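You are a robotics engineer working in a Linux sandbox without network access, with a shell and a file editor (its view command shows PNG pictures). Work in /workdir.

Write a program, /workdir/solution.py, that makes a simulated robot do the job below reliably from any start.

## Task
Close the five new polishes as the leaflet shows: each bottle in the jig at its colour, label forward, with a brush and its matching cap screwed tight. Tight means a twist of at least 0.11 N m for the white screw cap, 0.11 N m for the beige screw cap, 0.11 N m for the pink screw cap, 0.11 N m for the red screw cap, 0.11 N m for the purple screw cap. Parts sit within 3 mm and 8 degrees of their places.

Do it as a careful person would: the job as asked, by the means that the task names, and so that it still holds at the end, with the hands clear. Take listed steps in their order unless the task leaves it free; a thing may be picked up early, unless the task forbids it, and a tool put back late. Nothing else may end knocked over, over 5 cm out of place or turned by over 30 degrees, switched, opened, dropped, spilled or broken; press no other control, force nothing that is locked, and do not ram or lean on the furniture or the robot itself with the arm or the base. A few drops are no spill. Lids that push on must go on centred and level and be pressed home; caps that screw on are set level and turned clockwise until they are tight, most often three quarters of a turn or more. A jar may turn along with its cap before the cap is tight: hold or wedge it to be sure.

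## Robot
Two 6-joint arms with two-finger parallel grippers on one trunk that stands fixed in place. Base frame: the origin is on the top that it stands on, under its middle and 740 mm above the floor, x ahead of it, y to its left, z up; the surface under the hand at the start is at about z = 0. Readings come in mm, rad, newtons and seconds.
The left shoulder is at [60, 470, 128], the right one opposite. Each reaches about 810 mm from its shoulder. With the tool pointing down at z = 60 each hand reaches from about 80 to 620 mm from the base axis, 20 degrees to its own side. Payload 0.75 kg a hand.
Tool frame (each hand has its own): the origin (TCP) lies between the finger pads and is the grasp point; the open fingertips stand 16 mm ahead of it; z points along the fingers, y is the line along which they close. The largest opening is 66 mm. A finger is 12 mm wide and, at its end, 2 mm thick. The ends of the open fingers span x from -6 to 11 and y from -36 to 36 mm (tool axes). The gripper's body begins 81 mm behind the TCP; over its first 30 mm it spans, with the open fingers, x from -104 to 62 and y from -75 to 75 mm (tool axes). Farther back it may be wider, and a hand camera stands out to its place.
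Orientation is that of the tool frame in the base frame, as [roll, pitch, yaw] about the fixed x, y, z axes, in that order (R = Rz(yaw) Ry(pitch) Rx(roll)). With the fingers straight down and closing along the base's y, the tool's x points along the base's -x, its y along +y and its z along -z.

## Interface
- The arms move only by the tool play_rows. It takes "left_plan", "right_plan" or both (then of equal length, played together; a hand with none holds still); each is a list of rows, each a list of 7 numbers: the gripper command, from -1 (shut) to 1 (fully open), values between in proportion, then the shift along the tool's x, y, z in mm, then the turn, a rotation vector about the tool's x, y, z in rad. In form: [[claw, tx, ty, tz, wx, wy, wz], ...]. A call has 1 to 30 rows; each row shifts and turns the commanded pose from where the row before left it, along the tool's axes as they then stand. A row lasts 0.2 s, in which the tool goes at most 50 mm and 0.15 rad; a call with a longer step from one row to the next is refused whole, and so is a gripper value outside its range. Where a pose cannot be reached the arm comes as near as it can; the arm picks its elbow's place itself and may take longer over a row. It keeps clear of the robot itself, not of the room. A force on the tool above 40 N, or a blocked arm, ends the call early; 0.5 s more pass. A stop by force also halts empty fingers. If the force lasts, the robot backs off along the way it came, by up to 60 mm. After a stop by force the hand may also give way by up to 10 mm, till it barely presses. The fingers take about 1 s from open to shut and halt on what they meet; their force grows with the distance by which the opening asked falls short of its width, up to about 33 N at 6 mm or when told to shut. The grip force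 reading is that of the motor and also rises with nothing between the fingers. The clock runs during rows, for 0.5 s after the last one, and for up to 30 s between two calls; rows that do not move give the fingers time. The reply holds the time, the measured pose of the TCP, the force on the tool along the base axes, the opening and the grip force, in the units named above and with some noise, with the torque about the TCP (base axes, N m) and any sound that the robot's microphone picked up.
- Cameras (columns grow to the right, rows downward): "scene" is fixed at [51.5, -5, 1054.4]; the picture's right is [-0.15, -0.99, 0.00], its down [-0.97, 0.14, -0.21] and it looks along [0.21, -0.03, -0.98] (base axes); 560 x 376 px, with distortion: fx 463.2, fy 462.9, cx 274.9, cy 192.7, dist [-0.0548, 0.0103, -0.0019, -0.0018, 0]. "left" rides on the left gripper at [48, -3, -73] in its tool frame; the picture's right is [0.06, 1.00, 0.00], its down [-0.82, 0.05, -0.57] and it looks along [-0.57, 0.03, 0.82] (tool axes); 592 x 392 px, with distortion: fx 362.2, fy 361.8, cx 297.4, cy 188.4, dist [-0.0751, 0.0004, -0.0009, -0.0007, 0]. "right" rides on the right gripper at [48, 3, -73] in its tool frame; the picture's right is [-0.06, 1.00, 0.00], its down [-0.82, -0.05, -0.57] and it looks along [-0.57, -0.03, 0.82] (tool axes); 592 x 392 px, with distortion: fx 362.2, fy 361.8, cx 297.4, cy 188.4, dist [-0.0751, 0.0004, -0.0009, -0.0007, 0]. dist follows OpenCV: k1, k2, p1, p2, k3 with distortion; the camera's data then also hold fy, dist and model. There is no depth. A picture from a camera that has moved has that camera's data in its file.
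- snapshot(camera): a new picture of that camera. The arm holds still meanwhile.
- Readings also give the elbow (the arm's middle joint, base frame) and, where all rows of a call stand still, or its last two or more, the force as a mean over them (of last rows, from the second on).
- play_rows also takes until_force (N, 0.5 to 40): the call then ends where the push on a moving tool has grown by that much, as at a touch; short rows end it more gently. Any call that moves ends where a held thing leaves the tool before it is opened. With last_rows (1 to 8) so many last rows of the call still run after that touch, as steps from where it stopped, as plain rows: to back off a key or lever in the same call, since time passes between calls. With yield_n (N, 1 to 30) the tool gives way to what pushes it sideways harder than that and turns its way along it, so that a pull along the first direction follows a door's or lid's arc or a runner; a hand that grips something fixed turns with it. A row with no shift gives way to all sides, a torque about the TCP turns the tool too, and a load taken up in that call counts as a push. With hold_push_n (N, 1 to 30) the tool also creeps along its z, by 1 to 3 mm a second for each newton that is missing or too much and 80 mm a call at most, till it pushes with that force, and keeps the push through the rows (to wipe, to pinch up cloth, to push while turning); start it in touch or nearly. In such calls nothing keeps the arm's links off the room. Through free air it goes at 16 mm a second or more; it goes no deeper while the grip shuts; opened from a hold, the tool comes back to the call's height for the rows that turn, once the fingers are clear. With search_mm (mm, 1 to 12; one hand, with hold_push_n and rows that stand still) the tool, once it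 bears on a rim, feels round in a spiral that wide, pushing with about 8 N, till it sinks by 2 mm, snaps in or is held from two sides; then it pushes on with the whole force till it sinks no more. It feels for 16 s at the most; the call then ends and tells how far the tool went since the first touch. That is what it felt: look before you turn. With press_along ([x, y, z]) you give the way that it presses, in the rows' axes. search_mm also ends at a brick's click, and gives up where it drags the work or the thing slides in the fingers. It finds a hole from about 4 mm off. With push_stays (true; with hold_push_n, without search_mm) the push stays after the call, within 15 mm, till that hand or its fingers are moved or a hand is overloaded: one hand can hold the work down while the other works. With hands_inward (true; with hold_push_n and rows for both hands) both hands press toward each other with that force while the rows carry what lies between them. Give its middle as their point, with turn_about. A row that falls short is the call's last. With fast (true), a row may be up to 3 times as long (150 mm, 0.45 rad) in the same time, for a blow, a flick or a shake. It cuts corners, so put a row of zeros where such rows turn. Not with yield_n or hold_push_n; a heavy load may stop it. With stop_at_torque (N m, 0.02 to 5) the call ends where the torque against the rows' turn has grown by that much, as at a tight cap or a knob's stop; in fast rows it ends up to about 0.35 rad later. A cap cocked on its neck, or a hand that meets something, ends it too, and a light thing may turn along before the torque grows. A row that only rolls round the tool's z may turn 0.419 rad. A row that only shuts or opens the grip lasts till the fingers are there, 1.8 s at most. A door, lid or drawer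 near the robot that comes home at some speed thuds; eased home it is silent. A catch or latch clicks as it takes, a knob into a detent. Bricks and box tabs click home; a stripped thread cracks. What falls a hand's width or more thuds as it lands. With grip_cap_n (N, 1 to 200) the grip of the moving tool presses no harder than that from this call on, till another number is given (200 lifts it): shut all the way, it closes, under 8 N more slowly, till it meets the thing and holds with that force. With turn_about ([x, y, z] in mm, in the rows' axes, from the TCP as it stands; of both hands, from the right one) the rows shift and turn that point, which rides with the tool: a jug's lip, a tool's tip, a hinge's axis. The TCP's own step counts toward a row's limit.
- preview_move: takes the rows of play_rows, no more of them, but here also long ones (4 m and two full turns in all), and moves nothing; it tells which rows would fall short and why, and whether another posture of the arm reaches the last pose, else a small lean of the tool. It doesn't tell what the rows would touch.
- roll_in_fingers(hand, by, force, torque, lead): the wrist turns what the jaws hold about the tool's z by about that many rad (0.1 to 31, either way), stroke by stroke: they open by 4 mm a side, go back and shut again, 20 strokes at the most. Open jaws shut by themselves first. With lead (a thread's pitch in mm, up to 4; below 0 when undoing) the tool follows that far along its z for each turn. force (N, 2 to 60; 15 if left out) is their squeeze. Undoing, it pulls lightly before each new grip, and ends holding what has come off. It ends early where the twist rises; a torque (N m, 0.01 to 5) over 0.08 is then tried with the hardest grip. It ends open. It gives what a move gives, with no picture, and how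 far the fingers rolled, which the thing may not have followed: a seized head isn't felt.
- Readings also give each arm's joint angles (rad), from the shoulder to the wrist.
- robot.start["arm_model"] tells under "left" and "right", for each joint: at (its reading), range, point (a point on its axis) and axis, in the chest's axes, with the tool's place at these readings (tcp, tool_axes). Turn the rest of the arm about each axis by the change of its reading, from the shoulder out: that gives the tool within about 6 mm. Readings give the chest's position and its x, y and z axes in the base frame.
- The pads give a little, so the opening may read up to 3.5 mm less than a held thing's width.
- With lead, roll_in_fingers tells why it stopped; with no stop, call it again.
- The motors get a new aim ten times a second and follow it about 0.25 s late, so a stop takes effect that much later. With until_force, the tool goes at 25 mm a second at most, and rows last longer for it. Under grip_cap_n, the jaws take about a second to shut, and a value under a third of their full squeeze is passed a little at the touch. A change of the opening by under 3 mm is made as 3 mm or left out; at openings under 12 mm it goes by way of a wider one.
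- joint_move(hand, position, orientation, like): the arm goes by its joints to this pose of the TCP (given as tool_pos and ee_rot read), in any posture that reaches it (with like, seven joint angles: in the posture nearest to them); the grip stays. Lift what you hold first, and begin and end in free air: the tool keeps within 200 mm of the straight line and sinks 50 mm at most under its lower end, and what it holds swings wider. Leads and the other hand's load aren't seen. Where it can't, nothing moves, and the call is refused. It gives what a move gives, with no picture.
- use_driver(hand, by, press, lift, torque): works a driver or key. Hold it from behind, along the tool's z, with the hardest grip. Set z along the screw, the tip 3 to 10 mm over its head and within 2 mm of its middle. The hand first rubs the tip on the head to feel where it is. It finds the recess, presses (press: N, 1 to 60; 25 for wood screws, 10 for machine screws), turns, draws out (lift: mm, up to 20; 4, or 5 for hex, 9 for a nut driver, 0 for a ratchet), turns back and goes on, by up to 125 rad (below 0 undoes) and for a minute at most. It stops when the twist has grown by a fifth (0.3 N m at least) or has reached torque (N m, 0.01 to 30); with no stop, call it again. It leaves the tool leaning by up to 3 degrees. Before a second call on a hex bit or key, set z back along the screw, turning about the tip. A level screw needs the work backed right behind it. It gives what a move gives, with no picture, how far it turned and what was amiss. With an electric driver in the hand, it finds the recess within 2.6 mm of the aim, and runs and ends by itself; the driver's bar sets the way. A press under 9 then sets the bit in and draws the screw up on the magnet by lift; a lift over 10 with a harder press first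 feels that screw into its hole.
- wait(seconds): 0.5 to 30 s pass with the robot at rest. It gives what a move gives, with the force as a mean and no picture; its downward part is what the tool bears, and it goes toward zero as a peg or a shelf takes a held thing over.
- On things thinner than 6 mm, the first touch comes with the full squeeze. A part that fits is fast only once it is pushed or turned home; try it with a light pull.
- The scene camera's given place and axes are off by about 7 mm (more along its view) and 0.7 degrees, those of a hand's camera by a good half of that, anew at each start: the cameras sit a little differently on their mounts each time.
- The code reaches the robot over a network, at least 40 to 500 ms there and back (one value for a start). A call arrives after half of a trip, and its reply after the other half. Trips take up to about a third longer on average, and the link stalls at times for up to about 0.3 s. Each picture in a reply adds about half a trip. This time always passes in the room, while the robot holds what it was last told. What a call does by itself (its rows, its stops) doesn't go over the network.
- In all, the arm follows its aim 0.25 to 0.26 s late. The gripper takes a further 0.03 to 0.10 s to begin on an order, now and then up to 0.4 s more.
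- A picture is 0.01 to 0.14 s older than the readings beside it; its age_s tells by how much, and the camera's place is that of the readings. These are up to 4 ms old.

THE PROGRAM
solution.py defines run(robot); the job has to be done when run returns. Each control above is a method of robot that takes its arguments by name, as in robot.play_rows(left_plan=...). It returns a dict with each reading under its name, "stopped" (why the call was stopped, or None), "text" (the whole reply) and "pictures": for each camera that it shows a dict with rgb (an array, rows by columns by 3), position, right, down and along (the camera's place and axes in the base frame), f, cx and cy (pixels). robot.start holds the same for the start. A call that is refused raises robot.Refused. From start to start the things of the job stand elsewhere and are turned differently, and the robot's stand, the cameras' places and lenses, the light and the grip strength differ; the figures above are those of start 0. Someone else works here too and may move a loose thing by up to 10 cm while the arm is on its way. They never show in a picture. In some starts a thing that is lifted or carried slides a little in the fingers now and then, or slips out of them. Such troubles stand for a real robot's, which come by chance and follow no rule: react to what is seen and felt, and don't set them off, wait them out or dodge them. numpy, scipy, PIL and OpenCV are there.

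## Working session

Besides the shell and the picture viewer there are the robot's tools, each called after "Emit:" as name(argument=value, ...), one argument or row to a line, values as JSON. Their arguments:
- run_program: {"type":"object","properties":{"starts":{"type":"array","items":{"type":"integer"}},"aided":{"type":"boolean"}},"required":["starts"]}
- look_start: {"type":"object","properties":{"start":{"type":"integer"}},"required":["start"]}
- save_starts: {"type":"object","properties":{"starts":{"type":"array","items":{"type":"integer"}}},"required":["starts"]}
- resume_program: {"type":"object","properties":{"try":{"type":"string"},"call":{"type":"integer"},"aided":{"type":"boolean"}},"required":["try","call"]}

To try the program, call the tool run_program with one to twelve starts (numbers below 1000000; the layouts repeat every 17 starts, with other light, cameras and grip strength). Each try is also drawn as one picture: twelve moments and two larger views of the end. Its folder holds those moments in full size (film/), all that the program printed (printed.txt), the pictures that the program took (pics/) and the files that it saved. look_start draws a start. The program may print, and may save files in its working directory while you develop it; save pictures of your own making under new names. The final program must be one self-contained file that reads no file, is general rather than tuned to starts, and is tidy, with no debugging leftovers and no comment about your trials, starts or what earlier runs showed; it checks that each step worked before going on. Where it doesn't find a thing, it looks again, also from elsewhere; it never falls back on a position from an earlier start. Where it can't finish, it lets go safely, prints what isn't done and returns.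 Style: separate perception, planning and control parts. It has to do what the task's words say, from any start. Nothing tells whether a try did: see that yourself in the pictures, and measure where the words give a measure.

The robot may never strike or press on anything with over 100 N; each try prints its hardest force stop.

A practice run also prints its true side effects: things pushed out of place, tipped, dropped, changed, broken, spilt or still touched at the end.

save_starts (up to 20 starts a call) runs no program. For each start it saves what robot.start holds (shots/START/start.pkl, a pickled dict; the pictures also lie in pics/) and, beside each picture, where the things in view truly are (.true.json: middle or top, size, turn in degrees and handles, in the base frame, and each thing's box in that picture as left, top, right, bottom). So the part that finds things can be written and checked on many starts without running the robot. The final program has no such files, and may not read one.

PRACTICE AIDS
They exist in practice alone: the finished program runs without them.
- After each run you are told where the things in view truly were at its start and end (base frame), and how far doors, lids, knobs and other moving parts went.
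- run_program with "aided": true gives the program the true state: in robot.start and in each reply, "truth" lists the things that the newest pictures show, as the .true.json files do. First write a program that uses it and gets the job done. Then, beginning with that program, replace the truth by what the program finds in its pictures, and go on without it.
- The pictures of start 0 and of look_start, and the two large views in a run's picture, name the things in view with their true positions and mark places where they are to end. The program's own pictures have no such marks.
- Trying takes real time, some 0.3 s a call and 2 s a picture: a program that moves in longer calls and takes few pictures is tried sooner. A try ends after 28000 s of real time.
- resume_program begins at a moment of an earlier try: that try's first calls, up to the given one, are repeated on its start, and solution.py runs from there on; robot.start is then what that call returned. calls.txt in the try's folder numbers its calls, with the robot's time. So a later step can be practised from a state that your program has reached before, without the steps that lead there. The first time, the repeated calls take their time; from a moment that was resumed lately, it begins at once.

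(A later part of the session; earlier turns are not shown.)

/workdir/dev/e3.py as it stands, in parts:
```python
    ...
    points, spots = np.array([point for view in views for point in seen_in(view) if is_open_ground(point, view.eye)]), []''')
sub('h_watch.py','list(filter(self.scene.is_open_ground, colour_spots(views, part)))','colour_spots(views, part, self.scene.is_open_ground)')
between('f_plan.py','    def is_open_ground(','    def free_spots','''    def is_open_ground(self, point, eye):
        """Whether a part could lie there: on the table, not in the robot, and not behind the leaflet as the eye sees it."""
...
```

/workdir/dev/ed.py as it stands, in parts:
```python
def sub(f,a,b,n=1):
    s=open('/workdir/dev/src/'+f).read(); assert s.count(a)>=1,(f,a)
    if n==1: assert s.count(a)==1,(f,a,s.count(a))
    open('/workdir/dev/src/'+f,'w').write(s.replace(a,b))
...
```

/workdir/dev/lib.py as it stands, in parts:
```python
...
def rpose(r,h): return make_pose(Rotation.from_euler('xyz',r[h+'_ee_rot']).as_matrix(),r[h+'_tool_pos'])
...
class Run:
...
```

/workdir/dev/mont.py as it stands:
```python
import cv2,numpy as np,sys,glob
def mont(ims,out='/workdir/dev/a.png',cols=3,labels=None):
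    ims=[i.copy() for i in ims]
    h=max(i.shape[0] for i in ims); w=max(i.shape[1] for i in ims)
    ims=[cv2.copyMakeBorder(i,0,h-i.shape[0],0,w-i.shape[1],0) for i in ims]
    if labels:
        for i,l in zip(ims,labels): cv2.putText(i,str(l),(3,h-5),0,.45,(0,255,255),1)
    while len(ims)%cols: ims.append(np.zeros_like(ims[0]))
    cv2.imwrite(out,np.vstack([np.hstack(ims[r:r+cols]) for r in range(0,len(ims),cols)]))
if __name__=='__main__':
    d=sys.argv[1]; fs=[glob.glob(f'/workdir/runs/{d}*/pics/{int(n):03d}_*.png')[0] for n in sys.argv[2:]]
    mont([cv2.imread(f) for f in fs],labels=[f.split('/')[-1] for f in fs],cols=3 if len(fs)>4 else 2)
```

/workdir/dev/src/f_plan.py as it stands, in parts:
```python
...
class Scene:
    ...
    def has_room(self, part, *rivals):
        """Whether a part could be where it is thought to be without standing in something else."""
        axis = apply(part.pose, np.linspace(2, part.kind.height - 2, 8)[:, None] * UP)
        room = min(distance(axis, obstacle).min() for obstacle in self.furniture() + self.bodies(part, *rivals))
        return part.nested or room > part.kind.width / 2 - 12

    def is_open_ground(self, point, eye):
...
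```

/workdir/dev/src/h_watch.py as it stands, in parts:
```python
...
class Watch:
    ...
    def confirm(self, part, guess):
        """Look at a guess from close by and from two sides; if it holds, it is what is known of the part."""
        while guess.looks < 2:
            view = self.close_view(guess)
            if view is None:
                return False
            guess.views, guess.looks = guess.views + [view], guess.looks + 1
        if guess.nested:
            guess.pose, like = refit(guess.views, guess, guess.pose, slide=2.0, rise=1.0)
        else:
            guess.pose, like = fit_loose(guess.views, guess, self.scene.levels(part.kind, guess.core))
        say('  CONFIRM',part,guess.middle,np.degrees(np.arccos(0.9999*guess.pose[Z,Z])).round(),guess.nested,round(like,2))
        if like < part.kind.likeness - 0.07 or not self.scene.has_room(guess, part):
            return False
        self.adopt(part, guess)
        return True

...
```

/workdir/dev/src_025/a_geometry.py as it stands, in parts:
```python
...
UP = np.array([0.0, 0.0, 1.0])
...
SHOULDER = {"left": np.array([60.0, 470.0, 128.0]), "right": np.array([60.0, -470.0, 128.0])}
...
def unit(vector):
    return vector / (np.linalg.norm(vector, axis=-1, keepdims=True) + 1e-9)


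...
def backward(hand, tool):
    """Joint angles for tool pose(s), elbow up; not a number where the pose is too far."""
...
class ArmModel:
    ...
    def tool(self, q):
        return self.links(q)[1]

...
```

View /workdir/dev/a.png

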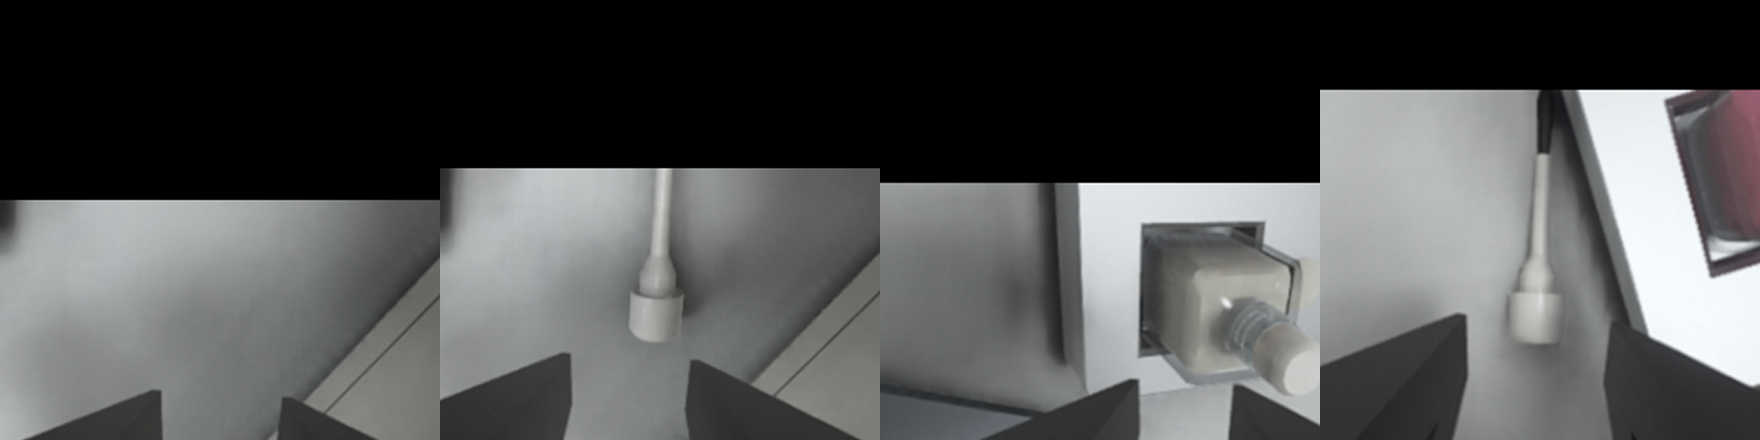

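```bash
cd /workdir/dev; grep -h "CONFIRM" ../runs/02[1-5]_*/out.txt | grep -v brush | awk '$NF>0.4 && $NF<0.85' | sed 's/^\[[0-9]*\] *CONFIRM//' | cut -c1-100 | paste - - ; grep -h "follow brush" ../runs/02[2-5]_*/out.txt | awk '$NF<0.66' | cut -c1-140
```

```text
 red bottle [446.54  37.89  13.63] 90.0 False 0.74	 white bottle [278.61 187.71  34.11] 1.0 False 0.74
 red bottle [335.78 329.3   34.02] 1.0 False 0.75	 beige bottle [274.8  143.69  13.75] 90.0 False 0.67
 white bottle [302.19  75.65  50.06] 1.0 False 0.7	 beige bottle [278.32  27.86  50.04] 1.0 False 0.79
 pink bottle [273.1  283.51  33.97] 1.0 False 0.79	 purple bottle [217.88 257.1   34.44] 1.0 False 0.74
 beige bottle [326.9  303.72  34.08] 1.0 False 0.75	 beige bottle [272.27 271.16  34.71] 1.0 False 0.74
 pink bottle [233.22 368.23  34.64] 1.0 False 0.67	 red bottle [370.64 428.78  33.8 ] 1.0 False 0.73
 purple bottle [249.32 249.22  34.32] 1.0 False 0.7	 pink bottle [358.53 111.07  14.61] 90.0 False 0.73
 purple bottle [305.17 110.57  43.38] 1.0 True 0.41	 purple bottle [308.26 100.59  50.33] 1.0 False 0.71
 red bottle [327.98 161.1   13.99] 90.0 False 0.73	 pink bottle [324.42 282.16  34.42] 1.0 False 0.81
 pink bottle [265.39 312.51  34.46] 1.0 False 0.71	 white bottle [224.19 321.61  34.4 ] 1.0 False 0.74
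 beige bottle [313.7  189.81  50.  ] 1.0 False 0.82	 white bottle [216.27  38.42  26.04] 1.0 False 0.79
 red cap [306.21  45.25  70.44] 1.0 True 0.8	 pink bottle [226.77 382.69  33.72] 1.0 False 0.75
 white bottle [208.8  280.63  34.21] 1.0 False 0.72	 purple bottle [256.79 255.45  34.27] 1.0 False 0.78
 purple bottle [344.8  278.01  34.06] 1.0 False 0.69	
[626]   follow brush 3 False 84.0 [ 0.01  0.06 -0.07] [ 0.14 -0.08  0.32 -0.   -0.02 -0.42] 0.65
[666]   follow brush 3 False 84.0 [ 0.13 -0.19  0.24] [ 0.07 -0.24 -0.11 -0.   -0.02 -0.33] 0.65
[668]   follow brush 2 False 84.0 [ 0.02 -0.02 -0.04] [-0.06 -0.   -0.01  0.   -0.   -0.05] 0.16
[668]   follow brush 2 True 84.0 [-0.    0.    0.01] [-0.06  0.   -0.01  0.   -0.   -0.05] 0.16
[766]   follow brush 2 False 84.0 [ 0.02 -0.02 -0.02] [-1.11  0.5   2.11  0.03 -0.06  1.35] 0.33
[766]   follow brush 2 True 84.0 [ 0.01 -0.   -0.02] [-1.04  0.25  2.03  0.03 -0.06  1.24] 0.33
[779]   follow brush 2 False 84.0 [ 0.08 -0.05 -0.04] [ 0.58 -0.07 -1.12 -0.    0.07 -1.41] 0.35
[779]   follow brush 2 True 84.0 [ 0.07 -0.06 -0.06] [ 0.59 -0.06 -1.1  -0.    0.08 -1.45] 0.35
```

```bash
cd /workdir/dev; cat > e4.py <<'E'
from ed import *
sub('h_watch.py','if like < part.kind.likeness - 0.07 or not','if like < part.kind.likeness - 0.04 or not')
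sub('f_plan.py','''        return part.nested or room > part.kind.width / 2 - 12
''','''        taken = any(np.linalg.norm(other.middle - part.middle) < 8 for other in self.parts
                    if other.pose is not None and other.kind is part.kind and other is not part and other not in rivals)
        return not taken and (part.nested or room > part.kind.width / 2 - 12)
''')
E
python e4.py; timeout 550 python t68.py; sh build.sh; cat exp5.py >> ../solution.py; cp -r src src_027
```

```text
study purple bottle ok 4 3
carry ok 2 37
search ok 2 42
None True
study brush ok 2 48
setback: the brush is not where it was put
carry setback the brush did not get to its place 2 80
search ok 5 92
None True
study purple cap ok 2 93
setback: the purple cap is not where it was put
carry setback the purple cap did not get to its place 2 121
put_down ok 1 151
search ok 4 165
None True
screw setback the purple cap does not get tight 0 201
True
tighten ok 0 206
feel ok 0 207
white polish: not done, its bottle is not in the jig
beige polish: not done, its bottle is not in the jig
pink polish: not done, its bottle is not in the jig
red polish: not done, its bottle is not in the jig
purple polish: not done, its cap is not screwed tight
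2209 ../solution.py
```

Emit:
run_program(
  starts=[45,53,34,37,40,41,30,33,60,100019,100022],
  aided=true,
)

```text
start 45: the program ran to its end; ended at 1522 s after 910 calls; force stops 0; side effects: none; picture: runs/027_start45/film.png
truly, at the start (base frame, mm): capping jig middle [300.0, -50.0, 12.0], turned -90.0 degrees; square white bottle middle [274.0, 218.0, 34.0], turned -90.0 degrees; polish brush middle [353.0, -238.0, 38.0], turned -89.0 degrees; square beige bottle middle [323.0, 156.0, 34.0], turned -120.0 degrees; polish brush middle [353.0, -275.0, 38.0], turned -89.0 degrees; square pink bottle middle [274.0, 280.0, 34.0], turned -90.0 degrees; polish brush middle [354.0, -312.0, 38.0], turned -89.0 degrees; square red bottle middle [326.0, 235.0, 34.0], turned 139.0 degrees; polish brush middle [354.0, -349.0, 38.0], turned -89.0 degrees; square purple bottle middle [274.0, 156.0, 34.0], turned -90.0 degrees; polish brush middle [355.0, -386.0, 38.0], turned -89.0 degrees; white screw cap middle [285.0, -385.0, 19.0], turned 152.0 degrees; beige screw cap middle [161.0, -175.0, 11.0], turned 133.0 degrees; pink screw cap middle [163.0, -388.0, 11.0], turned 1.0 degrees; red screw cap middle [264.0, -247.0, 19.0], turned -20.0 degrees; purple screw cap middle [306.0, -301.0, 19.0], turned -27.0 degrees
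truly, at the end (base frame, mm): capping jig middle [300.0, -50.0, 12.0], turned -90.0 degrees; square white bottle middle [306.0, 58.0, 36.0], turned -92.0 degrees; square beige bottle middle [306.0, 4.0, 36.0], turned -92.0 degrees; square pink bottle middle [306.0, -51.0, 36.0], turned -90.0 degrees; polish brush middle [306.0, 4.0, 45.0], turned 90.0 degrees; square red bottle middle [306.0, -104.0, 36.0], turned -92.0 degrees; square purple bottle middle [306.0, -158.0, 36.0], turned -93.0 degrees; polish brush middle [307.0, -51.0, 46.0], turned 90.0 degrees; white screw cap middle [306.0, 58.0, 65.0], turned 145.0 degrees; beige screw cap middle [306.0, 4.0, 65.0], turned 126.0 degrees; pink screw cap middle [163.0, -388.0, 11.0], turned 1.0 degrees; red screw cap middle [306.0, -104.0, 65.0], turned 98.0 degrees; purple screw cap middle [306.0, -158.0, 65.0], turned 118.0 degrees; cap board middle [307.0, -315.0, 27.0], turned -90.0 degrees; bottle board middle [310.0, 218.0, 4.0], turned -90.0 degrees
setback: the right arm was stopped: out of reach
setback: the right arm was stopped: out of reach
setback: the right arm was stopped: out of reach
setback: the right arm was stopped: out of reach
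setback: the right arm was stopped: out of reach
setback: the right arm was stopped: out of reach
setback: the right arm was stopped: out of reach
setback: the right arm was stopped: out of reach
white polish: closed
beige polish: closed
pink polish: not done, its cap is not screwed tight
red polish: closed
purple polish: closed

start 53: the program ran to its end; ended at 1528 s after 907 calls; force stops 0; side effects: none; picture: runs/027_start53/film.png
truly, at the start (base frame, mm): capping jig middle [250.0, 50.0, 12.0], turned -90.0 degrees; square white bottle middle [232.0, 323.0, 34.0], turned -92.0 degrees; polish brush middle [303.0, -144.0, 38.0], turned -90.0 degrees; square beige bottle middle [302.0, 259.0, 34.0], turned -92.0 degrees; polish brush middle [303.0, -181.0, 38.0], turned -90.0 degrees; square pink bottle middle [238.0, 367.0, 34.0], turned 98.0 degrees; polish brush middle [303.0, -218.0, 38.0], turned -90.0 degrees; square red bottle middle [304.0, 321.0, 34.0], turned -92.0 degrees; polish brush middle [303.0, -255.0, 38.0], turned -90.0 degrees; square purple bottle middle [230.0, 262.0, 34.0], turned -92.0 degrees; polish brush middle [303.0, -292.0, 38.0], turned -90.0 degrees; white screw cap middle [195.0, -240.0, 19.0], turned -80.0 degrees; pink screw cap middle [195.0, -386.0, 11.0], turned -122.0 degrees; purple screw cap middle [272.0, -224.0, 19.0], turned -86.0 degrees; polish batch leaflet middle [510.0, 93.0, 133.0], turned -80.0 degrees; cap board middle [260.0, -218.0, 27.0], turned -90.0 degrees
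truly, at the end (base frame, mm): capping jig middle [250.0, 51.0, 12.0], turned -90.0 degrees; square white bottle middle [256.0, 159.0, 36.0], turned -92.0 degrees; polish brush middle [256.0, -4.0, 45.0], turned 84.0 degrees; square beige bottle middle [256.0, 105.0, 36.0], turned -92.0 degrees; square pink bottle middle [256.0, 51.0, 36.0], turned -91.0 degrees; square red bottle middle [256.0, -3.0, 36.0], turned -92.0 degrees; polish brush middle [255.0, 51.0, 45.0], turned 83.0 degrees; square purple bottle middle [256.0, -57.0, 36.0], turned -93.0 degrees; white screw cap middle [256.0, 159.0, 65.0], turned -156.0 degrees; beige screw cap middle [256.0, 105.0, 65.0], turned 172.0 degrees; pink screw cap middle [256.0, 51.0, 65.0], turned -180.0 degrees; red screw cap middle [256.0, -3.0, 65.0], turned 128.0 degrees; purple screw cap middle [256.0, -57.0, 65.0], turned 148.0 degrees; bottle board middle [268.0, 322.0, 4.0], turned -92.0 degrees; cap board middle [259.0, -219.0, 27.0], turned -90.0 degrees; swatch display leaflet middle [359.0, -840.0, 153.0], turned -90.0 degrees
white polish: closed
beige polish: closed
pink polish: closed
red polish: closed
purple polish: closed

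start 34: the program ran to its end; ended at 1634 s after 880 calls; force stops 0; side effects: none; picture: runs/027_start34/film.png
truly, at the start (base frame, mm): capping jig middle [300.0, 0.0, 12.0], turned -90.0 degrees; square white bottle middle [274.0, 268.0, 34.0], turned -90.0 degrees; polish brush middle [353.0, -194.0, 38.0], turned -90.0 degrees; square beige bottle middle [346.0, 206.0, 34.0], turned -90.0 degrees; polish brush middle [353.0, -231.0, 38.0], turned -90.0 degrees; square pink bottle middle [299.0, 327.0, 34.0], turned -11.0 degrees; polish brush middle [353.0, -268.0, 38.0], turned -90.0 degrees; square red bottle middle [322.0, 264.0, 34.0], turned -15.0 degrees; polish brush middle [353.0, -305.0, 38.0], turned -90.0 degrees; square purple bottle middle [274.0, 206.0, 34.0], turned -90.0 degrees; polish brush middle [353.0, -342.0, 38.0], turned -90.0 degrees; white screw cap middle [167.0, -364.0, 11.0], turned 11.0 degrees; beige screw cap middle [185.0, -128.0, 11.0], turned 110.0 degrees; pink screw cap middle [354.0, -421.0, 11.0], turned 170.0 degrees; red screw cap middle [166.0, -220.0, 11.0], turned 17.0 degrees; purple screw cap middle [283.0, -280.0, 19.0], turned 10.0 degrees
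truly, at the end (base frame, mm): capping jig middle [300.0, 0.0, 12.0], turned -90.0 degrees; square white bottle middle [306.0, 108.0, 36.0], turned -92.0 degrees; polish brush middle [306.0, -54.0, 45.0], turned 91.0 degrees; square beige bottle middle [306.0, 54.0, 36.0], turned -92.0 degrees; square pink bottle middle [306.0, 0.0, 36.0], turned -92.0 degrees; square red bottle middle [306.0, -54.0, 36.0], turned -92.0 degrees; polish brush middle [306.0, 0.0, 45.0], turned 84.0 degrees; square purple bottle middle [306.0, -108.0, 36.0], turned -92.0 degrees; white screw cap middle [306.0, 108.0, 65.0], turned 69.0 degrees; beige screw cap middle [306.0, 54.0, 65.0], turned 156.0 degrees; pink screw cap middle [306.0, 0.0, 65.0], turned -69.0 degrees; red screw cap middle [306.0, -54.0, 65.0], turned 90.0 degrees; purple screw cap middle [306.0, -108.0, 65.0], turned 130.0 degrees; bottle board middle [310.0, 268.0, 4.0], turned -90.0 degrees; cap board middle [308.0, -269.0, 27.0], turned -90.0 degrees
white polish: closed
beige polish: closed
pink polish: closed
red polish: closed
purple polish: closed

start 37: the program ran to its end; ended at 1733 s after 870 calls; force stops 0; side effects: none; picture: runs/027_start37/film.png
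truly, at the start (base frame, mm): capping jig middle [250.0, 50.0, 12.0], turned -90.0 degrees; square white bottle middle [227.0, 316.0, 34.0], turned -91.0 degrees; polish brush middle [303.0, -144.0, 38.0], turned -90.0 degrees; square beige bottle middle [293.0, 265.0, 34.0], turned -101.0 degrees; polish brush middle [303.0, -181.0, 38.0], turned -90.0 degrees; square pink bottle middle [228.0, 378.0, 34.0], turned -91.0 degrees; polish brush middle [303.0, -218.0, 38.0], turned -90.0 degrees; square red bottle middle [299.0, 315.0, 34.0], turned -91.0 degrees; polish brush middle [303.0, -255.0, 38.0], turned -90.0 degrees; square purple bottle middle [226.0, 254.0, 34.0], turned -91.0 degrees; polish brush middle [303.0, -292.0, 38.0], turned -90.0 degrees; white screw cap middle [191.0, -243.0, 19.0], turned 75.0 degrees; beige screw cap middle [233.0, -127.0, 19.0], turned 147.0 degrees; red screw cap middle [86.0, -78.0, 11.0], turned -39.0 degrees; purple screw cap middle [220.0, -200.0, 19.0], turned -121.0 degrees; polish batch leaflet middle [488.0, 101.0, 133.0], turned -95.0 degrees
truly, at the end (base frame, mm): capping jig middle [250.0, 50.0, 12.0], turned -90.0 degrees; square white bottle middle [256.0, 158.0, 36.0], turned -92.0 degrees; square beige bottle middle [256.0, 104.0, 36.0], turned -92.0 degrees; square pink bottle middle [256.0, 50.0, 36.0], turned -92.0 degrees; square red bottle middle [256.0, -4.0, 36.0], turned -92.0 degrees; square purple bottle middle [256.0, -58.0, 36.0], turned -92.0 degrees; polish brush middle [256.0, -58.0, 45.0], turned 132.0 degrees; white screw cap middle [256.0, 158.0, 65.0], turned -98.0 degrees; beige screw cap middle [256.0, 104.0, 65.0], turned 149.0 degrees; pink screw cap middle [256.0, 50.0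, 65.0], turned -40.0 degrees; red screw cap middle [256.0, -4.0, 65.0], turned 18.0 degrees; purple screw cap middle [256.0, -58.0, 65.0], turned 164.0 degrees; bottle board middle [263.0, 316.0, 4.0], turned -91.0 degrees; cap board middle [258.0, -219.0, 27.0], turned -91.0 degrees; polish batch leaflet middle [488.0, 101.0, 133.0], turned -95.0 degrees; swatch display leaflet middle [359.0, -840.0, 153.0], turned -90.0 degrees
setback: the brush does not go in
white polish: closed
beige polish: closed
pink polish: closed
red polish: closed
purple polish: closed

start 40: the program ran to its end; ended at 1769 s after 934 calls; force stops 0; side effects: none; picture: runs/027_start40/film.png
truly, at the start (base frame, mm): capping jig middle [300.0, 100.0, 12.0], turned -90.0 degrees; square white bottle middle [262.0, 367.0, 34.0], turned -89.0 degrees; polish brush middle [353.0, -94.0, 38.0], turned -90.0 degrees; square beige bottle middle [316.0, 324.0, 34.0], turned 88.0 degrees; polish brush middle [353.0, -131.0, 38.0], turned -90.0 degrees; square pink bottle middle [278.0, 415.0, 34.0], turned -10.0 degrees; polish brush middle [353.0, -168.0, 38.0], turned -90.0 degrees; square red bottle middle [334.0, 368.0, 34.0], turned -89.0 degrees; polish brush middle [353.0, -205.0, 38.0], turned -90.0 degrees; square purple bottle middle [263.0, 305.0, 34.0], turned -89.0 degrees; polish brush middle [353.0, -242.0, 38.0], turned -90.0 degrees; white screw cap middle [278.0, -319.0, 11.0], turned -40.0 degrees; beige screw cap middle [102.0, 1.0, 11.0], turned 132.0 degrees; pink screw cap middle [129.0, -242.0, 11.0], turned 114.0 degrees; red screw cap middle [236.0, -127.0, 19.0], turned 134.0 degrees; cap board middle [310.0, -168.0, 27.0], turned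 -90.0 degrees
truly, at the end (base frame, mm): capping jig middle [300.0, 100.0, 12.0], turned -90.0 degrees; square white bottle middle [306.0, 208.0, 36.0], turned -92.0 degrees; square beige bottle middle [306.0, 154.0, 36.0], turned -92.0 degrees; square pink bottle middle [306.0, 100.0, 36.0], turned -92.0 degrees; square red bottle middle [306.0, 46.0, 36.0], turned -92.0 degrees; square purple bottle middle [306.0, -8.0, 36.0], turned -92.0 degrees; polish brush middle [306.0, -8.0, 45.0], turned 86.0 degrees; white screw cap middle [306.0, 208.0, 65.0], turned 29.0 degrees; beige screw cap middle [306.0, 154.0, 65.0], turned 109.0 degrees; pink screw cap middle [306.0, 100.0, 65.0], turned -71.0 degrees; red screw cap middle [306.0, 46.0, 65.0], turned -146.0 degrees; bottle board middle [298.0, 368.0, 4.0], turned -89.0 degrees; cap board middle [309.0, -167.0, 27.0], turned -90.0 degrees; swatch display leaflet middle [409.0, -790.0, 153.0], turned -90.0 degrees
white polish: closed
beige polish: closed
pink polish: closed
red polish: closed
purple polish: closed

start 41: the program ran to its end; ended at 1743 s after 980 calls; force stops 0; side effects: none; picture: runs/027_start41/film.png
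truly, at the start (base frame, mm): capping jig middle [250.0, 100.0, 12.0], turned -90.0 degrees; square white bottle middle [224.0, 368.0, 34.0], turned -90.0 degrees; polish brush middle [303.0, -94.0, 38.0], turned -90.0 degrees; square beige bottle middle [296.0, 306.0, 34.0], turned -90.0 degrees; polish brush middle [303.0, -131.0, 38.0], turned -90.0 degrees; square pink bottle middle [248.0, 425.0, 34.0], turned 169.0 degrees; polish brush middle [303.0, -168.0, 38.0], turned -90.0 degrees; square red bottle middle [296.0, 368.0, 34.0], turned -90.0 degrees; polish brush middle [303.0, -205.0, 38.0], turned -90.0 degrees; square purple bottle middle [241.0, 317.0, 34.0], turned 115.0 degrees; polish brush middle [303.0, -242.0, 38.0], turned -90.0 degrees; white screw cap middle [150.0, -199.0, 11.0], turned 173.0 degrees; beige screw cap middle [150.0, -49.0, 11.0], turned -162.0 degrees; pink screw cap middle [92.0, -268.0, 11.0], turned -154.0 degrees; red screw cap middle [49.0, -63.0, 11.0], turned -130.0 degrees; purple screw cap middle [259.0, -114.0, 19.0], turned 169.0 degrees
truly, at the end (base frame, mm): capping jig middle [250.0, 100.0, 12.0], turned -90.0 degrees; square white bottle middle [256.0, 208.0, 36.0], turned -92.0 degrees; square beige bottle middle [256.0, 154.0, 36.0], turned -92.0 degrees; square pink bottle middle [256.0, 100.0, 36.0], turned -92.0 degrees; square red bottle middle [256.0, 46.0, 36.0], turned -92.0 degrees; square purple bottle middle [256.0, -8.0, 36.0], turned -92.0 degrees; white screw cap middle [256.0, 208.0, 65.0], turned 68.0 degrees; beige screw cap middle [256.0, 154.0, 65.0], turned -121.0 degrees; pink screw cap middle [256.0, 100.0, 65.0], turned 172.0 degrees; red screw cap middle [256.0, 46.0, 65.0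], turned -66.0 degrees; purple screw cap middle [256.0, -8.0, 65.0], turned 116.0 degrees; bottle board middle [260.0, 368.0, 4.0], turned -90.0 degrees; cap board middle [259.0, -169.0, 27.0], turned -90.0 degrees; swatch display leaflet middle [359.0, -790.0, 153.0], turned -90.0 degrees
setback: the brush does not go in
white polish: closed
beige polish: closed
pink polish: closed
red polish: closed
purple polish: closed

start 30: the program ran to its end; ended at 1529 s after 922 calls; force stops 0; side effects: none; picture: runs/027_start30/film.png
truly, at the start (base frame, mm): capping jig middle [275.0, 51.0, 12.0], turned 83.0 degrees; square white bottle middle [247.0, 307.0, 34.0], turned 149.0 degrees; polish brush middle [303.0, -144.0, 38.0], turned -90.0 degrees; square beige bottle middle [296.0, 256.0, 34.0], turned -90.0 degrees; polish brush middle [303.0, -181.0, 38.0], turned -90.0 degrees; square pink bottle middle [224.0, 380.0, 34.0], turned -90.0 degrees; polish brush middle [303.0, -218.0, 38.0], turned -90.0 degrees; square red bottle middle [296.0, 318.0, 34.0], turned -90.0 degrees; polish brush middle [303.0, -255.0, 38.0], turned -90.0 degrees; square purple bottle middle [224.0, 256.0, 34.0], turned -90.0 degrees; polish brush middle [303.0, -292.0, 38.0], turned -90.0 degrees; white screw cap middle [186.0, -284.0, 19.0], turned 42.0 degrees; beige screw cap middle [148.0, -220.0, 11.0], turned -118.0 degrees; pink screw cap middle [134.0, -339.0, 11.0], turned 55.0 degrees; red screw cap middle [221.0, -137.0, 19.0], turned -7.0 degrees; purple screw cap middle [240.0, -218.0, 24.0], turned -90.0 degrees
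truly, at the end (base frame, mm): capping jig middle [275.0, 51.0, 12.0], turned 83.0 degrees; square white bottle middle [256.0, -55.0, 36.0], turned 83.0 degrees; square beige bottle middle [263.0, -1.0, 36.0], turned 82.0 degrees; polish brush middle [269.0, 52.0, 45.0], turned -96.0 degrees; square pink bottle middle [269.0, 53.0, 36.0], turned 83.0 degrees; square red bottle middle [275.0, 106.0, 36.0], turned 81.0 degrees; square purple bottle middle [282.0, 159.0, 36.0], turned 81.0 degrees; polish brush middle [263.0, -1.0, 45.0], turned -98.0 degrees; white screw cap middle [256.0, -55.0, 65.0], turned -73.0 degrees; beige screw cap middle [263.0, -1.0, 65.0], turned 34.0 degrees; pink screw cap middle [269.0, 53.0, 65.0], turned -108.0 degrees; red screw cap middle [275.0, 106.0, 65.0], turned 12.0 degrees; purple screw cap middle [282.0, 159.0, 65.0], turned -69.0 degrees; bottle board middle [260.0, 318.0, 4.0], turned -90.0 degrees; cap board middle [259.0, -219.0, 27.0], turned -91.0 degrees; polish batch leaflet middle [527.0, 99.0, 133.0], turned -100.0 degrees
white polish: closed
beige polish: closed
pink polish: closed
red polish: closed
purple polish: closed

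start 33: the program ran to its end; ended at 1723 s after 994 calls; force stops 0; side effects: none; picture: runs/027_start33/film.png
truly, at the start (base frame, mm): capping jig middle [224.0, 70.0, 12.0], turned -70.0 degrees; square white bottle middle [224.0, 318.0, 34.0], turned -90.0 degrees; polish brush middle [303.0, -144.0, 38.0], turned -90.0 degrees; square beige bottle middle [296.0, 256.0, 34.0], turned -90.0 degrees; polish brush middle [303.0, -181.0, 38.0], turned -90.0 degrees; square pink bottle middle [224.0, 380.0, 34.0], turned -90.0 degrees; polish brush middle [303.0, -218.0, 38.0], turned -90.0 degrees; square red bottle middle [296.0, 318.0, 34.0], turned -90.0 degrees; polish brush middle [303.0, -255.0, 38.0], turned -90.0 degrees; square purple bottle middle [224.0, 256.0, 34.0], turned -90.0 degrees; polish brush middle [303.0, -292.0, 38.0], turned -90.0 degrees; white screw cap middle [195.0, -272.0, 19.0], turned 134.0 degrees; beige screw cap middle [290.0, -83.0, 11.0], turned -13.0 degrees; pink screw cap middle [135.0, -324.0, 11.0], turned -35.0 degrees; red screw cap middle [99.0, -102.0, 11.0], turned 131.0 degrees; purple screw cap middle [270.0, -220.0, 19.0], turned 109.0 degrees
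truly, at the end (base frame, mm): capping jig middle [224.0, 70.0, 12.0], turned -70.0 degrees; square white bottle middle [193.0, 173.0, 36.0], turned -72.0 degrees; square beige bottle middle [212.0, 122.0, 36.0], turned -72.0 degrees; square pink bottle middle [230.0, 72.0, 36.0], turned -72.0 degrees; square red bottle middle [249.0, 21.0, 36.0], turned -71.0 degrees; square purple bottle middle [267.0, -29.0, 36.0], turned -72.0 degrees; white screw cap middle [193.0, 173.0, 65.0], turned -88.0 degrees; beige screw cap middle [212.0, 122.0, 65.0], turned 91.0 degrees; pink screw cap middle [230.0, 72.0, 65.0], turned 100.0 degrees; red screw cap middle [249.0, 21.0, 65.0], turned -7.0 degrees; purple screw cap middle [267.0, -29.0, 65.0], turned -130.0 degrees; bottle board middle [260.0, 318.0, 4.0], turned -90.0 degrees; cap board middle [259.0, -220.0, 27.0], turned -90.0 degrees; swatch display leaflet middle [359.0, -840.0, 153.0], turned -90.0 degrees; polish batch leaflet middle [479.0, 80.0, 133.0], turned -90.0 degrees
setback: the brush does not go in
white polish: closed
beige polish: closed
pink polish: closed
red polish: closed
purple polish: closed

start 60: the program ran to its end; ended at 1585 s after 927 calls; force stops 0; side effects: none; picture: runs/027_start60/film.png
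truly, at the start (base frame, mm): capping jig middle [324.0, -8.0, 12.0], turned 116.0 degrees; square white bottle middle [274.0, 268.0, 34.0], turned -90.0 degrees; polish brush middle [353.0, -194.0, 38.0], turned -90.0 degrees; square beige bottle middle [346.0, 206.0, 34.0], turned -90.0 degrees; polish brush middle [353.0, -231.0, 38.0], turned -90.0 degrees; square pink bottle middle [274.0, 330.0, 34.0], turned -90.0 degrees; polish brush middle [353.0, -268.0, 38.0], turned -90.0 degrees; square red bottle middle [343.0, 286.0, 34.0], turned -141.0 degrees; polish brush middle [353.0, -305.0, 38.0], turned -90.0 degrees; square purple bottle middle [274.0, 206.0, 34.0], turned -90.0 degrees; polish brush middle [353.0, -342.0, 38.0], turned -90.0 degrees; white screw cap middle [180.0, -401.0, 11.0], turned -141.0 degrees; beige screw cap middle [130.0, -178.0, 11.0], turned -83.0 degrees; pink screw cap middle [314.0, -422.0, 11.0], turned 93.0 degrees; red screw cap middle [211.0, -246.0, 15.0], turned 148.0 degrees; purple screw cap middle [267.0, -287.0, 19.0], turned 15.0 degrees
truly, at the end (base frame, mm): capping jig middle [325.0, -8.0, 12.0], turned 116.0 degrees; square white bottle middle [366.0, -108.0, 36.0], turned 113.0 degrees; square beige bottle middle [342.0, -59.0, 36.0], turned 114.0 degrees; square pink bottle middle [319.0, -11.0, 36.0], turned 113.0 degrees; square red bottle middle [296.0, 38.0, 36.0], turned 113.0 degrees; square purple bottle middle [273.0, 87.0, 36.0], turned 113.0 degrees; white screw cap middle [366.0, -108.0, 65.0], turned -134.0 degrees; beige screw cap middle [342.0, -59.0, 65.0], turned -100.0 degrees; pink screw cap middle [319.0, -11.0, 65.0], turned 143.0 degrees; red screw cap middle [296.0, 38.0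, 65.0], turned -179.0 degrees; purple screw cap middle [273.0, 87.0, 65.0], turned -24.0 degrees; cap board middle [309.0, -268.0, 27.0], turned -90.0 degrees; bottle board middle [310.0, 268.0, 4.0], turned -90.0 degrees
setback: the white cap could not be made out
white polish: closed
beige polish: closed
pink polish: closed
red polish: closed
purple polish: closed

start 100019: the program ran to its end; ended at 1772 s after 963 calls; force stops 0; side effects: none; picture: runs/027_start100019/film.png
truly, at the start (base frame, mm): capping jig middle [250.0, 50.0, 12.0], turned -90.0 degrees; square white bottle middle [224.0, 318.0, 34.0], turned -90.0 degrees; polish brush middle [303.0, -144.0, 38.0], turned -90.0 degrees; square beige bottle middle [307.0, 253.0, 34.0], turned -38.0 degrees; polish brush middle [303.0, -181.0, 38.0], turned -90.0 degrees; square pink bottle middle [224.0, 380.0, 34.0], turned -90.0 degrees; polish brush middle [303.0, -218.0, 38.0], turned -90.0 degrees; square red bottle middle [298.0, 343.0, 34.0], turned 71.0 degrees; polish brush middle [303.0, -255.0, 38.0], turned -90.0 degrees; square purple bottle middle [224.0, 256.0, 34.0], turned -90.0 degrees; polish brush middle [303.0, -292.0, 38.0], turned -90.0 degrees; white screw cap middle [208.0, -258.0, 24.0], turned -90.0 degrees; beige screw cap middle [52.0, -88.0, 11.0], turned -92.0 degrees; red screw cap middle [126.0, -172.0, 11.0], turned -151.0 degrees; purple screw cap middle [266.0, -205.0, 19.0], turned 115.0 degrees; cap board middle [260.0, -218.0, 27.0], turned -90.0 degrees
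truly, at the end (base frame, mm): capping jig middle [250.0, 50.0, 12.0], turned -90.0 degrees; square white bottle middle [256.0, 158.0, 36.0], turned -92.0 degrees; square beige bottle middle [256.0, 104.0, 36.0], turned -92.0 degrees; polish brush middle [256.0, -4.0, 45.0], turned 89.0 degrees; square pink bottle middle [256.0, 50.0, 36.0], turned -92.0 degrees; square red bottle middle [256.0, -4.0, 36.0], turned -92.0 degrees; square purple bottle middle [256.0, -58.0, 36.0], turned -92.0 degrees; polish brush middle [256.0, 50.0, 45.0], turned 153.0 degrees; white screw cap middle [256.0, 158.0, 65.0], turned -63.0 degrees; beige screw cap middle [256.0, 104.0, 65.0], turned 177.0 degrees; pink screw cap middle [256.0, 50.0, 65.0], turned 168.0 degrees; red screw cap middle [256.0, -4.0, 65.0], turned -55.0 degrees; purple screw cap middle [256.0, -58.0, 65.0], turned 130.0 degrees; bottle board middle [260.0, 318.0, 4.0], turned -90.0 degrees; cap board middle [258.0, -220.0, 27.0], turned -90.0 degrees
setback: test drop
setback: the beige bottle did not get to its place
setback: test drop
setback: the brush did not get to its place
setback: test drop
setback: the red cap did not get to its place
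setback: test drop
setback: the purple cap did not get to its place
white polish: closed
beige polish: closed
pink polish: closed
red polish: closed
purple polish: closed

start 100022: the program ran to its end; ended at 1558 s after 923 calls; force stops 0; side effects: none; picture: runs/027_start100022/film.png
truly, at the start (base frame, mm): capping jig middle [300.0, -50.0, 12.0], turned -90.0 degrees; square white bottle middle [274.0, 218.0, 34.0], turned -90.0 degrees; polish brush middle [353.0, -238.0, 38.0], turned -89.0 degrees; square beige bottle middle [323.0, 156.0, 34.0], turned -120.0 degrees; polish brush middle [353.0, -275.0, 38.0], turned -89.0 degrees; square pink bottle middle [274.0, 280.0, 34.0], turned -90.0 degrees; polish brush middle [354.0, -312.0, 38.0], turned -89.0 degrees; square red bottle middle [326.0, 235.0, 34.0], turned 139.0 degrees; polish brush middle [355.0, -349.0, 38.0], turned -89.0 degrees; square purple bottle middle [274.0, 156.0, 34.0], turned -90.0 degrees; polish brush middle [355.0, -386.0, 38.0], turned -89.0 degrees; white screw cap middle [285.0, -385.0, 19.0], turned 152.0 degrees; beige screw cap middle [161.0, -175.0, 11.0], turned 134.0 degrees; pink screw cap middle [163.0, -388.0, 11.0], turned 1.0 degrees; red screw cap middle [264.0, -247.0, 19.0], turned -20.0 degrees; purple screw cap middle [306.0, -301.0, 19.0], turned -27.0 degrees
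truly, at the end (base frame, mm): capping jig middle [300.0, -50.0, 12.0], turned -90.0 degrees; square white bottle middle [306.0, 58.0, 36.0], turned -92.0 degrees; polish brush middle [306.0, 4.0, 45.0], turned 87.0 degrees; square beige bottle middle [306.0, 4.0, 36.0], turned -92.0 degrees; square pink bottle middle [307.0, -50.0, 36.0], turned -90.0 degrees; square red bottle middle [306.0, -104.0, 36.0], turned -91.0 degrees; square purple bottle middle [306.0, -158.0, 36.0], turned -92.0 degrees; polish brush middle [307.0, -49.0, 46.0], turned 90.0 degrees; white screw cap middle [306.0, 58.0, 65.0], turned -96.0 degrees; beige screw cap middle [306.0, 4.0, 65.0], turned 116.0 degrees; pink screw cap middle [163.0, -388.0, 11.0], turned 1.0 degrees; red screw cap middle [306.0, -104.0, 65.0], turned 104.0 degrees; purple screw cap middle [306.0, -158.0, 65.0], turned 116.0 degrees; cap board middle [307.0, -316.0, 27.0], turned -89.0 degrees; bottle board middle [310.0, 218.0, 4.0], turned -90.0 degrees
setback: something was moved near the white cap
setback: the right arm was stopped: out of reach
setback: the right arm was stopped: out of reach
setback: the right arm was stopped: out of reach
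setback: the right arm was stopped: out of reach
setback: test drop
setback: the red cap did not get to its place
setback: the right arm was stopped: out of reach
setback: the right arm was stopped: out of reach
setback: the right arm was stopped: out of reach
setback: the right arm was stopped: out of reach
white polish: closed
beige polish: closed
pink polish: not done, its cap is not screwed tight
red polish: closed
purple polish: closed
```

```bash
cd /workdir/dev; grep -n "MOVE pink cap\|SETBACK" ../runs/027_start45/out.txt | cut -c1-150; cat > t88.py <<'E'
from lib import *
import re
for run in ('027_start45','027_start100022'):
    R=Run(run); M=R.M['right']
    for i,(n,k,r) in enumerate(R.L):
        if n=='play_rows' and 'out of reach' in r['text']:
            t=M.tool(backward('right',rpose(r,'right'))); rd=unit((t[:3,3]-SHOULDER['right'])*[1,1,0]); B=np.array([rd,np.cross(UP,rd),UP])
            print(i,len(k['right_plan']),t[:3,3],'r',np.linalg.norm((t[:3,3]-SHOULDER['right'])[:2]).round(),'z',B@t[:3,Z],r['right_opening'],[l[:230] for l in r['text'].split('\n') if 'reach' in l])
E
python t88.py; for s in 37 41 33; do grep -B12 -A8 "does not go in" ../runs/027_start$s/out.txt | cut -c1-220 | grep -v "alt\|HOLD\|AIM"; echo; done
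```

```text
517:[662] MOVE pink cap 2 right ENDS 0.0 90.0 32.0 False 1.7 [ 158.56 -390.18   11.77]
521:[673] SETBACK the right arm was stopped: out of reach
522:[675] MOVE pink cap 2 right NARROW 45.0 135.0 45.0 False 1.3 [ 158.08 -390.17   11.54]
526:[685] SETBACK the right arm was stopped: out of reach
527:[687] MOVE pink cap 2 right  -45.0 135.0 47.0 False 1.2 [ 158.22 -390.21   12.48]
531:[697] SETBACK the right arm was stopped: out of reach
532:[699] MOVE pink cap 2 right ENDS 0.0 90.0 30.0 False 0.9 [ 158.21 -390.24   12.3 ]
536:[710] SETBACK the right arm was stopped: out of reach
628:[859] MOVE pink cap 2 right NARROW 60.0 120.0 33.0 False 0.7 [ 158.21 -390.31   12.22]
632:[869] SETBACK the right arm was stopped: out of reach
633:[871] MOVE pink cap 2 right ENDS 0.0 90.0 34.0 False 0.6 [ 158.17 -390.34   12.16]
638:[882] SETBACK the right arm was stopped: out of reach
639:[884] MOVE pink cap 2 right  -50.0 130.0 42.0 False 0.4 [ 158.15 -390.27   12.12]
643:[894] SETBACK the right arm was stopped: out of reach
644:[896] MOVE pink cap 2 right NARROW 45.0 135.0 46.0 False 0.3 [ 158.25 -390.29   12.14]
648:[907] SETBACK the right arm was stopped: out of reach
673 3 [ 168.24 -389.7    21.21] r 135.0 z [-0.43  0.3  -0.85] 41.0 ["right hand out of reach, approached as far as the arm can: row 1 (row 1: the arm would meet the robot's body; short by 4.0 mm and 0.0 rad)"]
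685 3 [ 158.8  -378.5    22.69] r 135.0 z [-0.48 -0.54 -0.69] 26.0 ["right hand out of reach, approached as far as the arm can: row 1 (row 1: the arm would meet the robot's body; short by 7.0 mm and 0.0 rad)"]
697 3 [ 161.74 -381.98   28.95] r 135.0 z [-0.57 -0.46 -0.68] 31.0 ["right hand out of reach, approached as far as the arm can: row 1 (row 1: the arm would meet the robot's body; short by 3.0 mm and 0.0 rad)"]
710 3 [ 169.75 -389.65   23.18] r 136.0 z [-0.42  0.28 -0.87] 41.0 ["right hand out of reach, approached as far as the arm can: row 1 (row 1: the arm would meet the robot's body; short by 7.0 mm and 0.0 rad)"]
869 3 [ 162.52 -380.66   29.43] r 136.0 z [-0.46 -0.27 -0.84] 25.5 ["right hand out of reach, approached as far as the arm can: row 1 (row 1: the arm would meet the robot's body; short by 6.0 mm and 0.017 rad)"]
882 3 [ 166.7  -390.08   31.04] r 133.0 z [-0.46  0.32 -0.83] 40.5 ["right hand out of reach, approached as far as the arm can: row 1 (row 1: the arm would meet the robot's body; short by 4.0 mm and 0.0 rad)"]
894 3 [ 162.57 -381.97   31.02] r 135.0 z [-0.54 -0.4  -0.74] 30.5 ["right hand out of reach, approached as far as the arm can: row 1 (row 1: the arm would meet the robot's body; short by 3.0 mm and 0.0 rad)"]
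907 3 [ 157.92 -378.49   24.8 ] r 134.0 z [-0.48 -0.53 -0.7 ] 25.5 ["right hand out of reach, approached as far as the arm can: row 1 (row 1: the arm would meet the robot's body; short by 3.0 mm and 0.0 rad)"]
658 3 [ 158.85 -375.96   26.88] r 136.0 z [-0.49 -0.53 -0.7 ] 30.8 ["right hand out of reach, approached as far as the arm can: row 1 (row 1: the arm would meet the robot's body; short by 6.0 mm and 0.0 rad)"]
671 3 [ 168.73 -389.43   21.3 ] r 135.0 z [-0.44  0.3  -0.85] 40.8 ["right hand out of reach, approached as far as the arm can: row 1 (row 1: the arm would meet the robot's body; short by 4.0 mm and 0.0 rad)"]
684 3 [ 161.9  -382.67   30.09] r 134.0 z [-0.54 -0.41 -0.74] 30.8 ["right hand out of reach, approached as far as the arm can: row 1 (row 1: the arm would meet the robot's body; short by 5.0 mm and 0.0 rad)"]
698 3 [ 166.46 -389.24   28.57] r 134.0 z [-0.49  0.33 -0.81] 40.8 ["right hand out of reach, approached as far as the arm can: row 1 (row 1: the arm would meet the robot's body; short by 4.0 mm and 0.0 rad)"]
884 3 [ 168.61 -389.56   21.53] r 135.0 z [-0.46  0.31 -0.83] 40.8 ["right hand out of reach, approached as far as the arm can: row 1 (row 1: the arm would meet the robot's body; short by 5.0 mm and 0.0 rad)"]
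896 3 [ 161.58 -377.71   28.22] r 137.0 z [-0.51 -0.34 -0.79] 30.8 ["right hand out of reach, approached as far as the arm can: row 1 (row 1: the arm would meet the robot's body; short by 4.0 mm and 0.0 rad)"]
909 3 [ 161.38 -381.98   25.89] r 134.0 z [-0.6  -0.51 -0.62] 30.8 ["right hand out of reach, approached as far as the arm can: row 1 (row 1: the arm would meet the robot's body; short by 7.0 mm and 0.0 rad)"]
920 3 [ 168.24 -383.47   35.76] r 139.0 z [-0.48  0.03 -0.87] 30.8 ["right hand out of reach, approached as far as the arm can: row 1 (row 1: the arm would meet the robot's body; short by 5.0 mm and 0.017 rad)"]
[283]   over 44.5 [-0.72  0.41 52.11]
[285]    descend 44.5 0.9/48.2(-0.1,2N) 1.4/44.8(+0.3,2N) [-0.1  0.   0.1]
[287]    centre 1.4/0.0 1.4/-0.1 0.7/0.5
[288]   over 44.5 [-0.8  -0.78 45.36]
[288]    descend 44.5 [-0.4 -0.2 -0.1]
[292]    centre 1.1/0.0 1.2/1.7 2.0/-2.5 2.4/-1.0 0.8/-0.2
[293]    descend 0.0 2.5/46.6(+6.0,2N) [-1.2  0.3  0.2]
[294] SETBACK in carry the brush does not go in
[298]    descend 56.5 1.6/67.0(+4.0,0N) 1.3/51.3(-1.2,-2N) [ 1.4 -0.7 -0.4]
[299]   over 52.5 [-0.95 -1.56 51.43]
[299]    descend 52.5 [ 1.7 -0.6 -0.4]
[300]    centre 1.8/0.0 0.9/1.7

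[416]    descend 52.5 0.6/53.0(+0.5,3N) [0.1 0.  0.2]
[417]   over 44.5 [ 0.18  0.64 52.99]
[419]    descend 44.5 0.1/48.8(+0.1,2N) 1.0/44.3(-0.2,2N) [-0.1  0.1 -0.1]
[421]    centre 1.0/0.0 0.9/0.2 0.3/0.6
[422]   over 44.5 [-0.35  0.01 44.88]
[425]    descend 0.0 1.9/42.8(+2.9,2N) 0.4/34.5(-0.6,2N) 0.8/34.6(+5.0,1N) [-0.5  0.1 -0. ]
[426] SETBACK in carry the brush does not go in
[431]    descend 56.5 2.3/59.2(+2.7,-0N) 1.2/54.2(-2.3,-0N) [ 1.2 -0.6 -0. ]
[432]   over 52.5 [-0.5  -0.56 53.84]
[433]    descend 52.5 1.3/52.8(+1.0,2N) [-0.2  0.3  0. ]

[274]   over 44.5 [ 0.53 -0.02 50.25]
[277]    descend 44.5 1.2/49.1(+1.7,2N) 1.2/46.6(+3.8,1N) 0.7/43.7(-0.8,1N) [-0.   0.1 -0.1]
[278]    centre 0.7/0.0 0.7/4.4
[279]   over 44.5 [ 0.22  1.31 48.14]
[281]    descend 44.5 2.1/45.6(+1.1,1N) 1.6/45.4(+1.8,0N) [-0.3  0.1  0.5]
[285]    centre 1.6/0.0 1.6/-3.2 1.0/-2.5 1.2/-2.4 1.1/0.3
[287]    descend 0.0 1.9/45.3(+4.2,1N) 3.1/45.4(+8.8,1N) [-1. -0.  0.]
[288] SETBACK in carry the brush does not go in
[292]    descend 56.5 0.3/58.9(+2.4,-2N) 0.7/56.6(+0.1,2N) [ 0.6  0.  -0. ]
[293]   over 52.5 [ 0.52  0.29 56.46]
[294]    descend 52.5 0.4/50.5(-2.0,2N) [ 0.4 -0.  -0.2]
```

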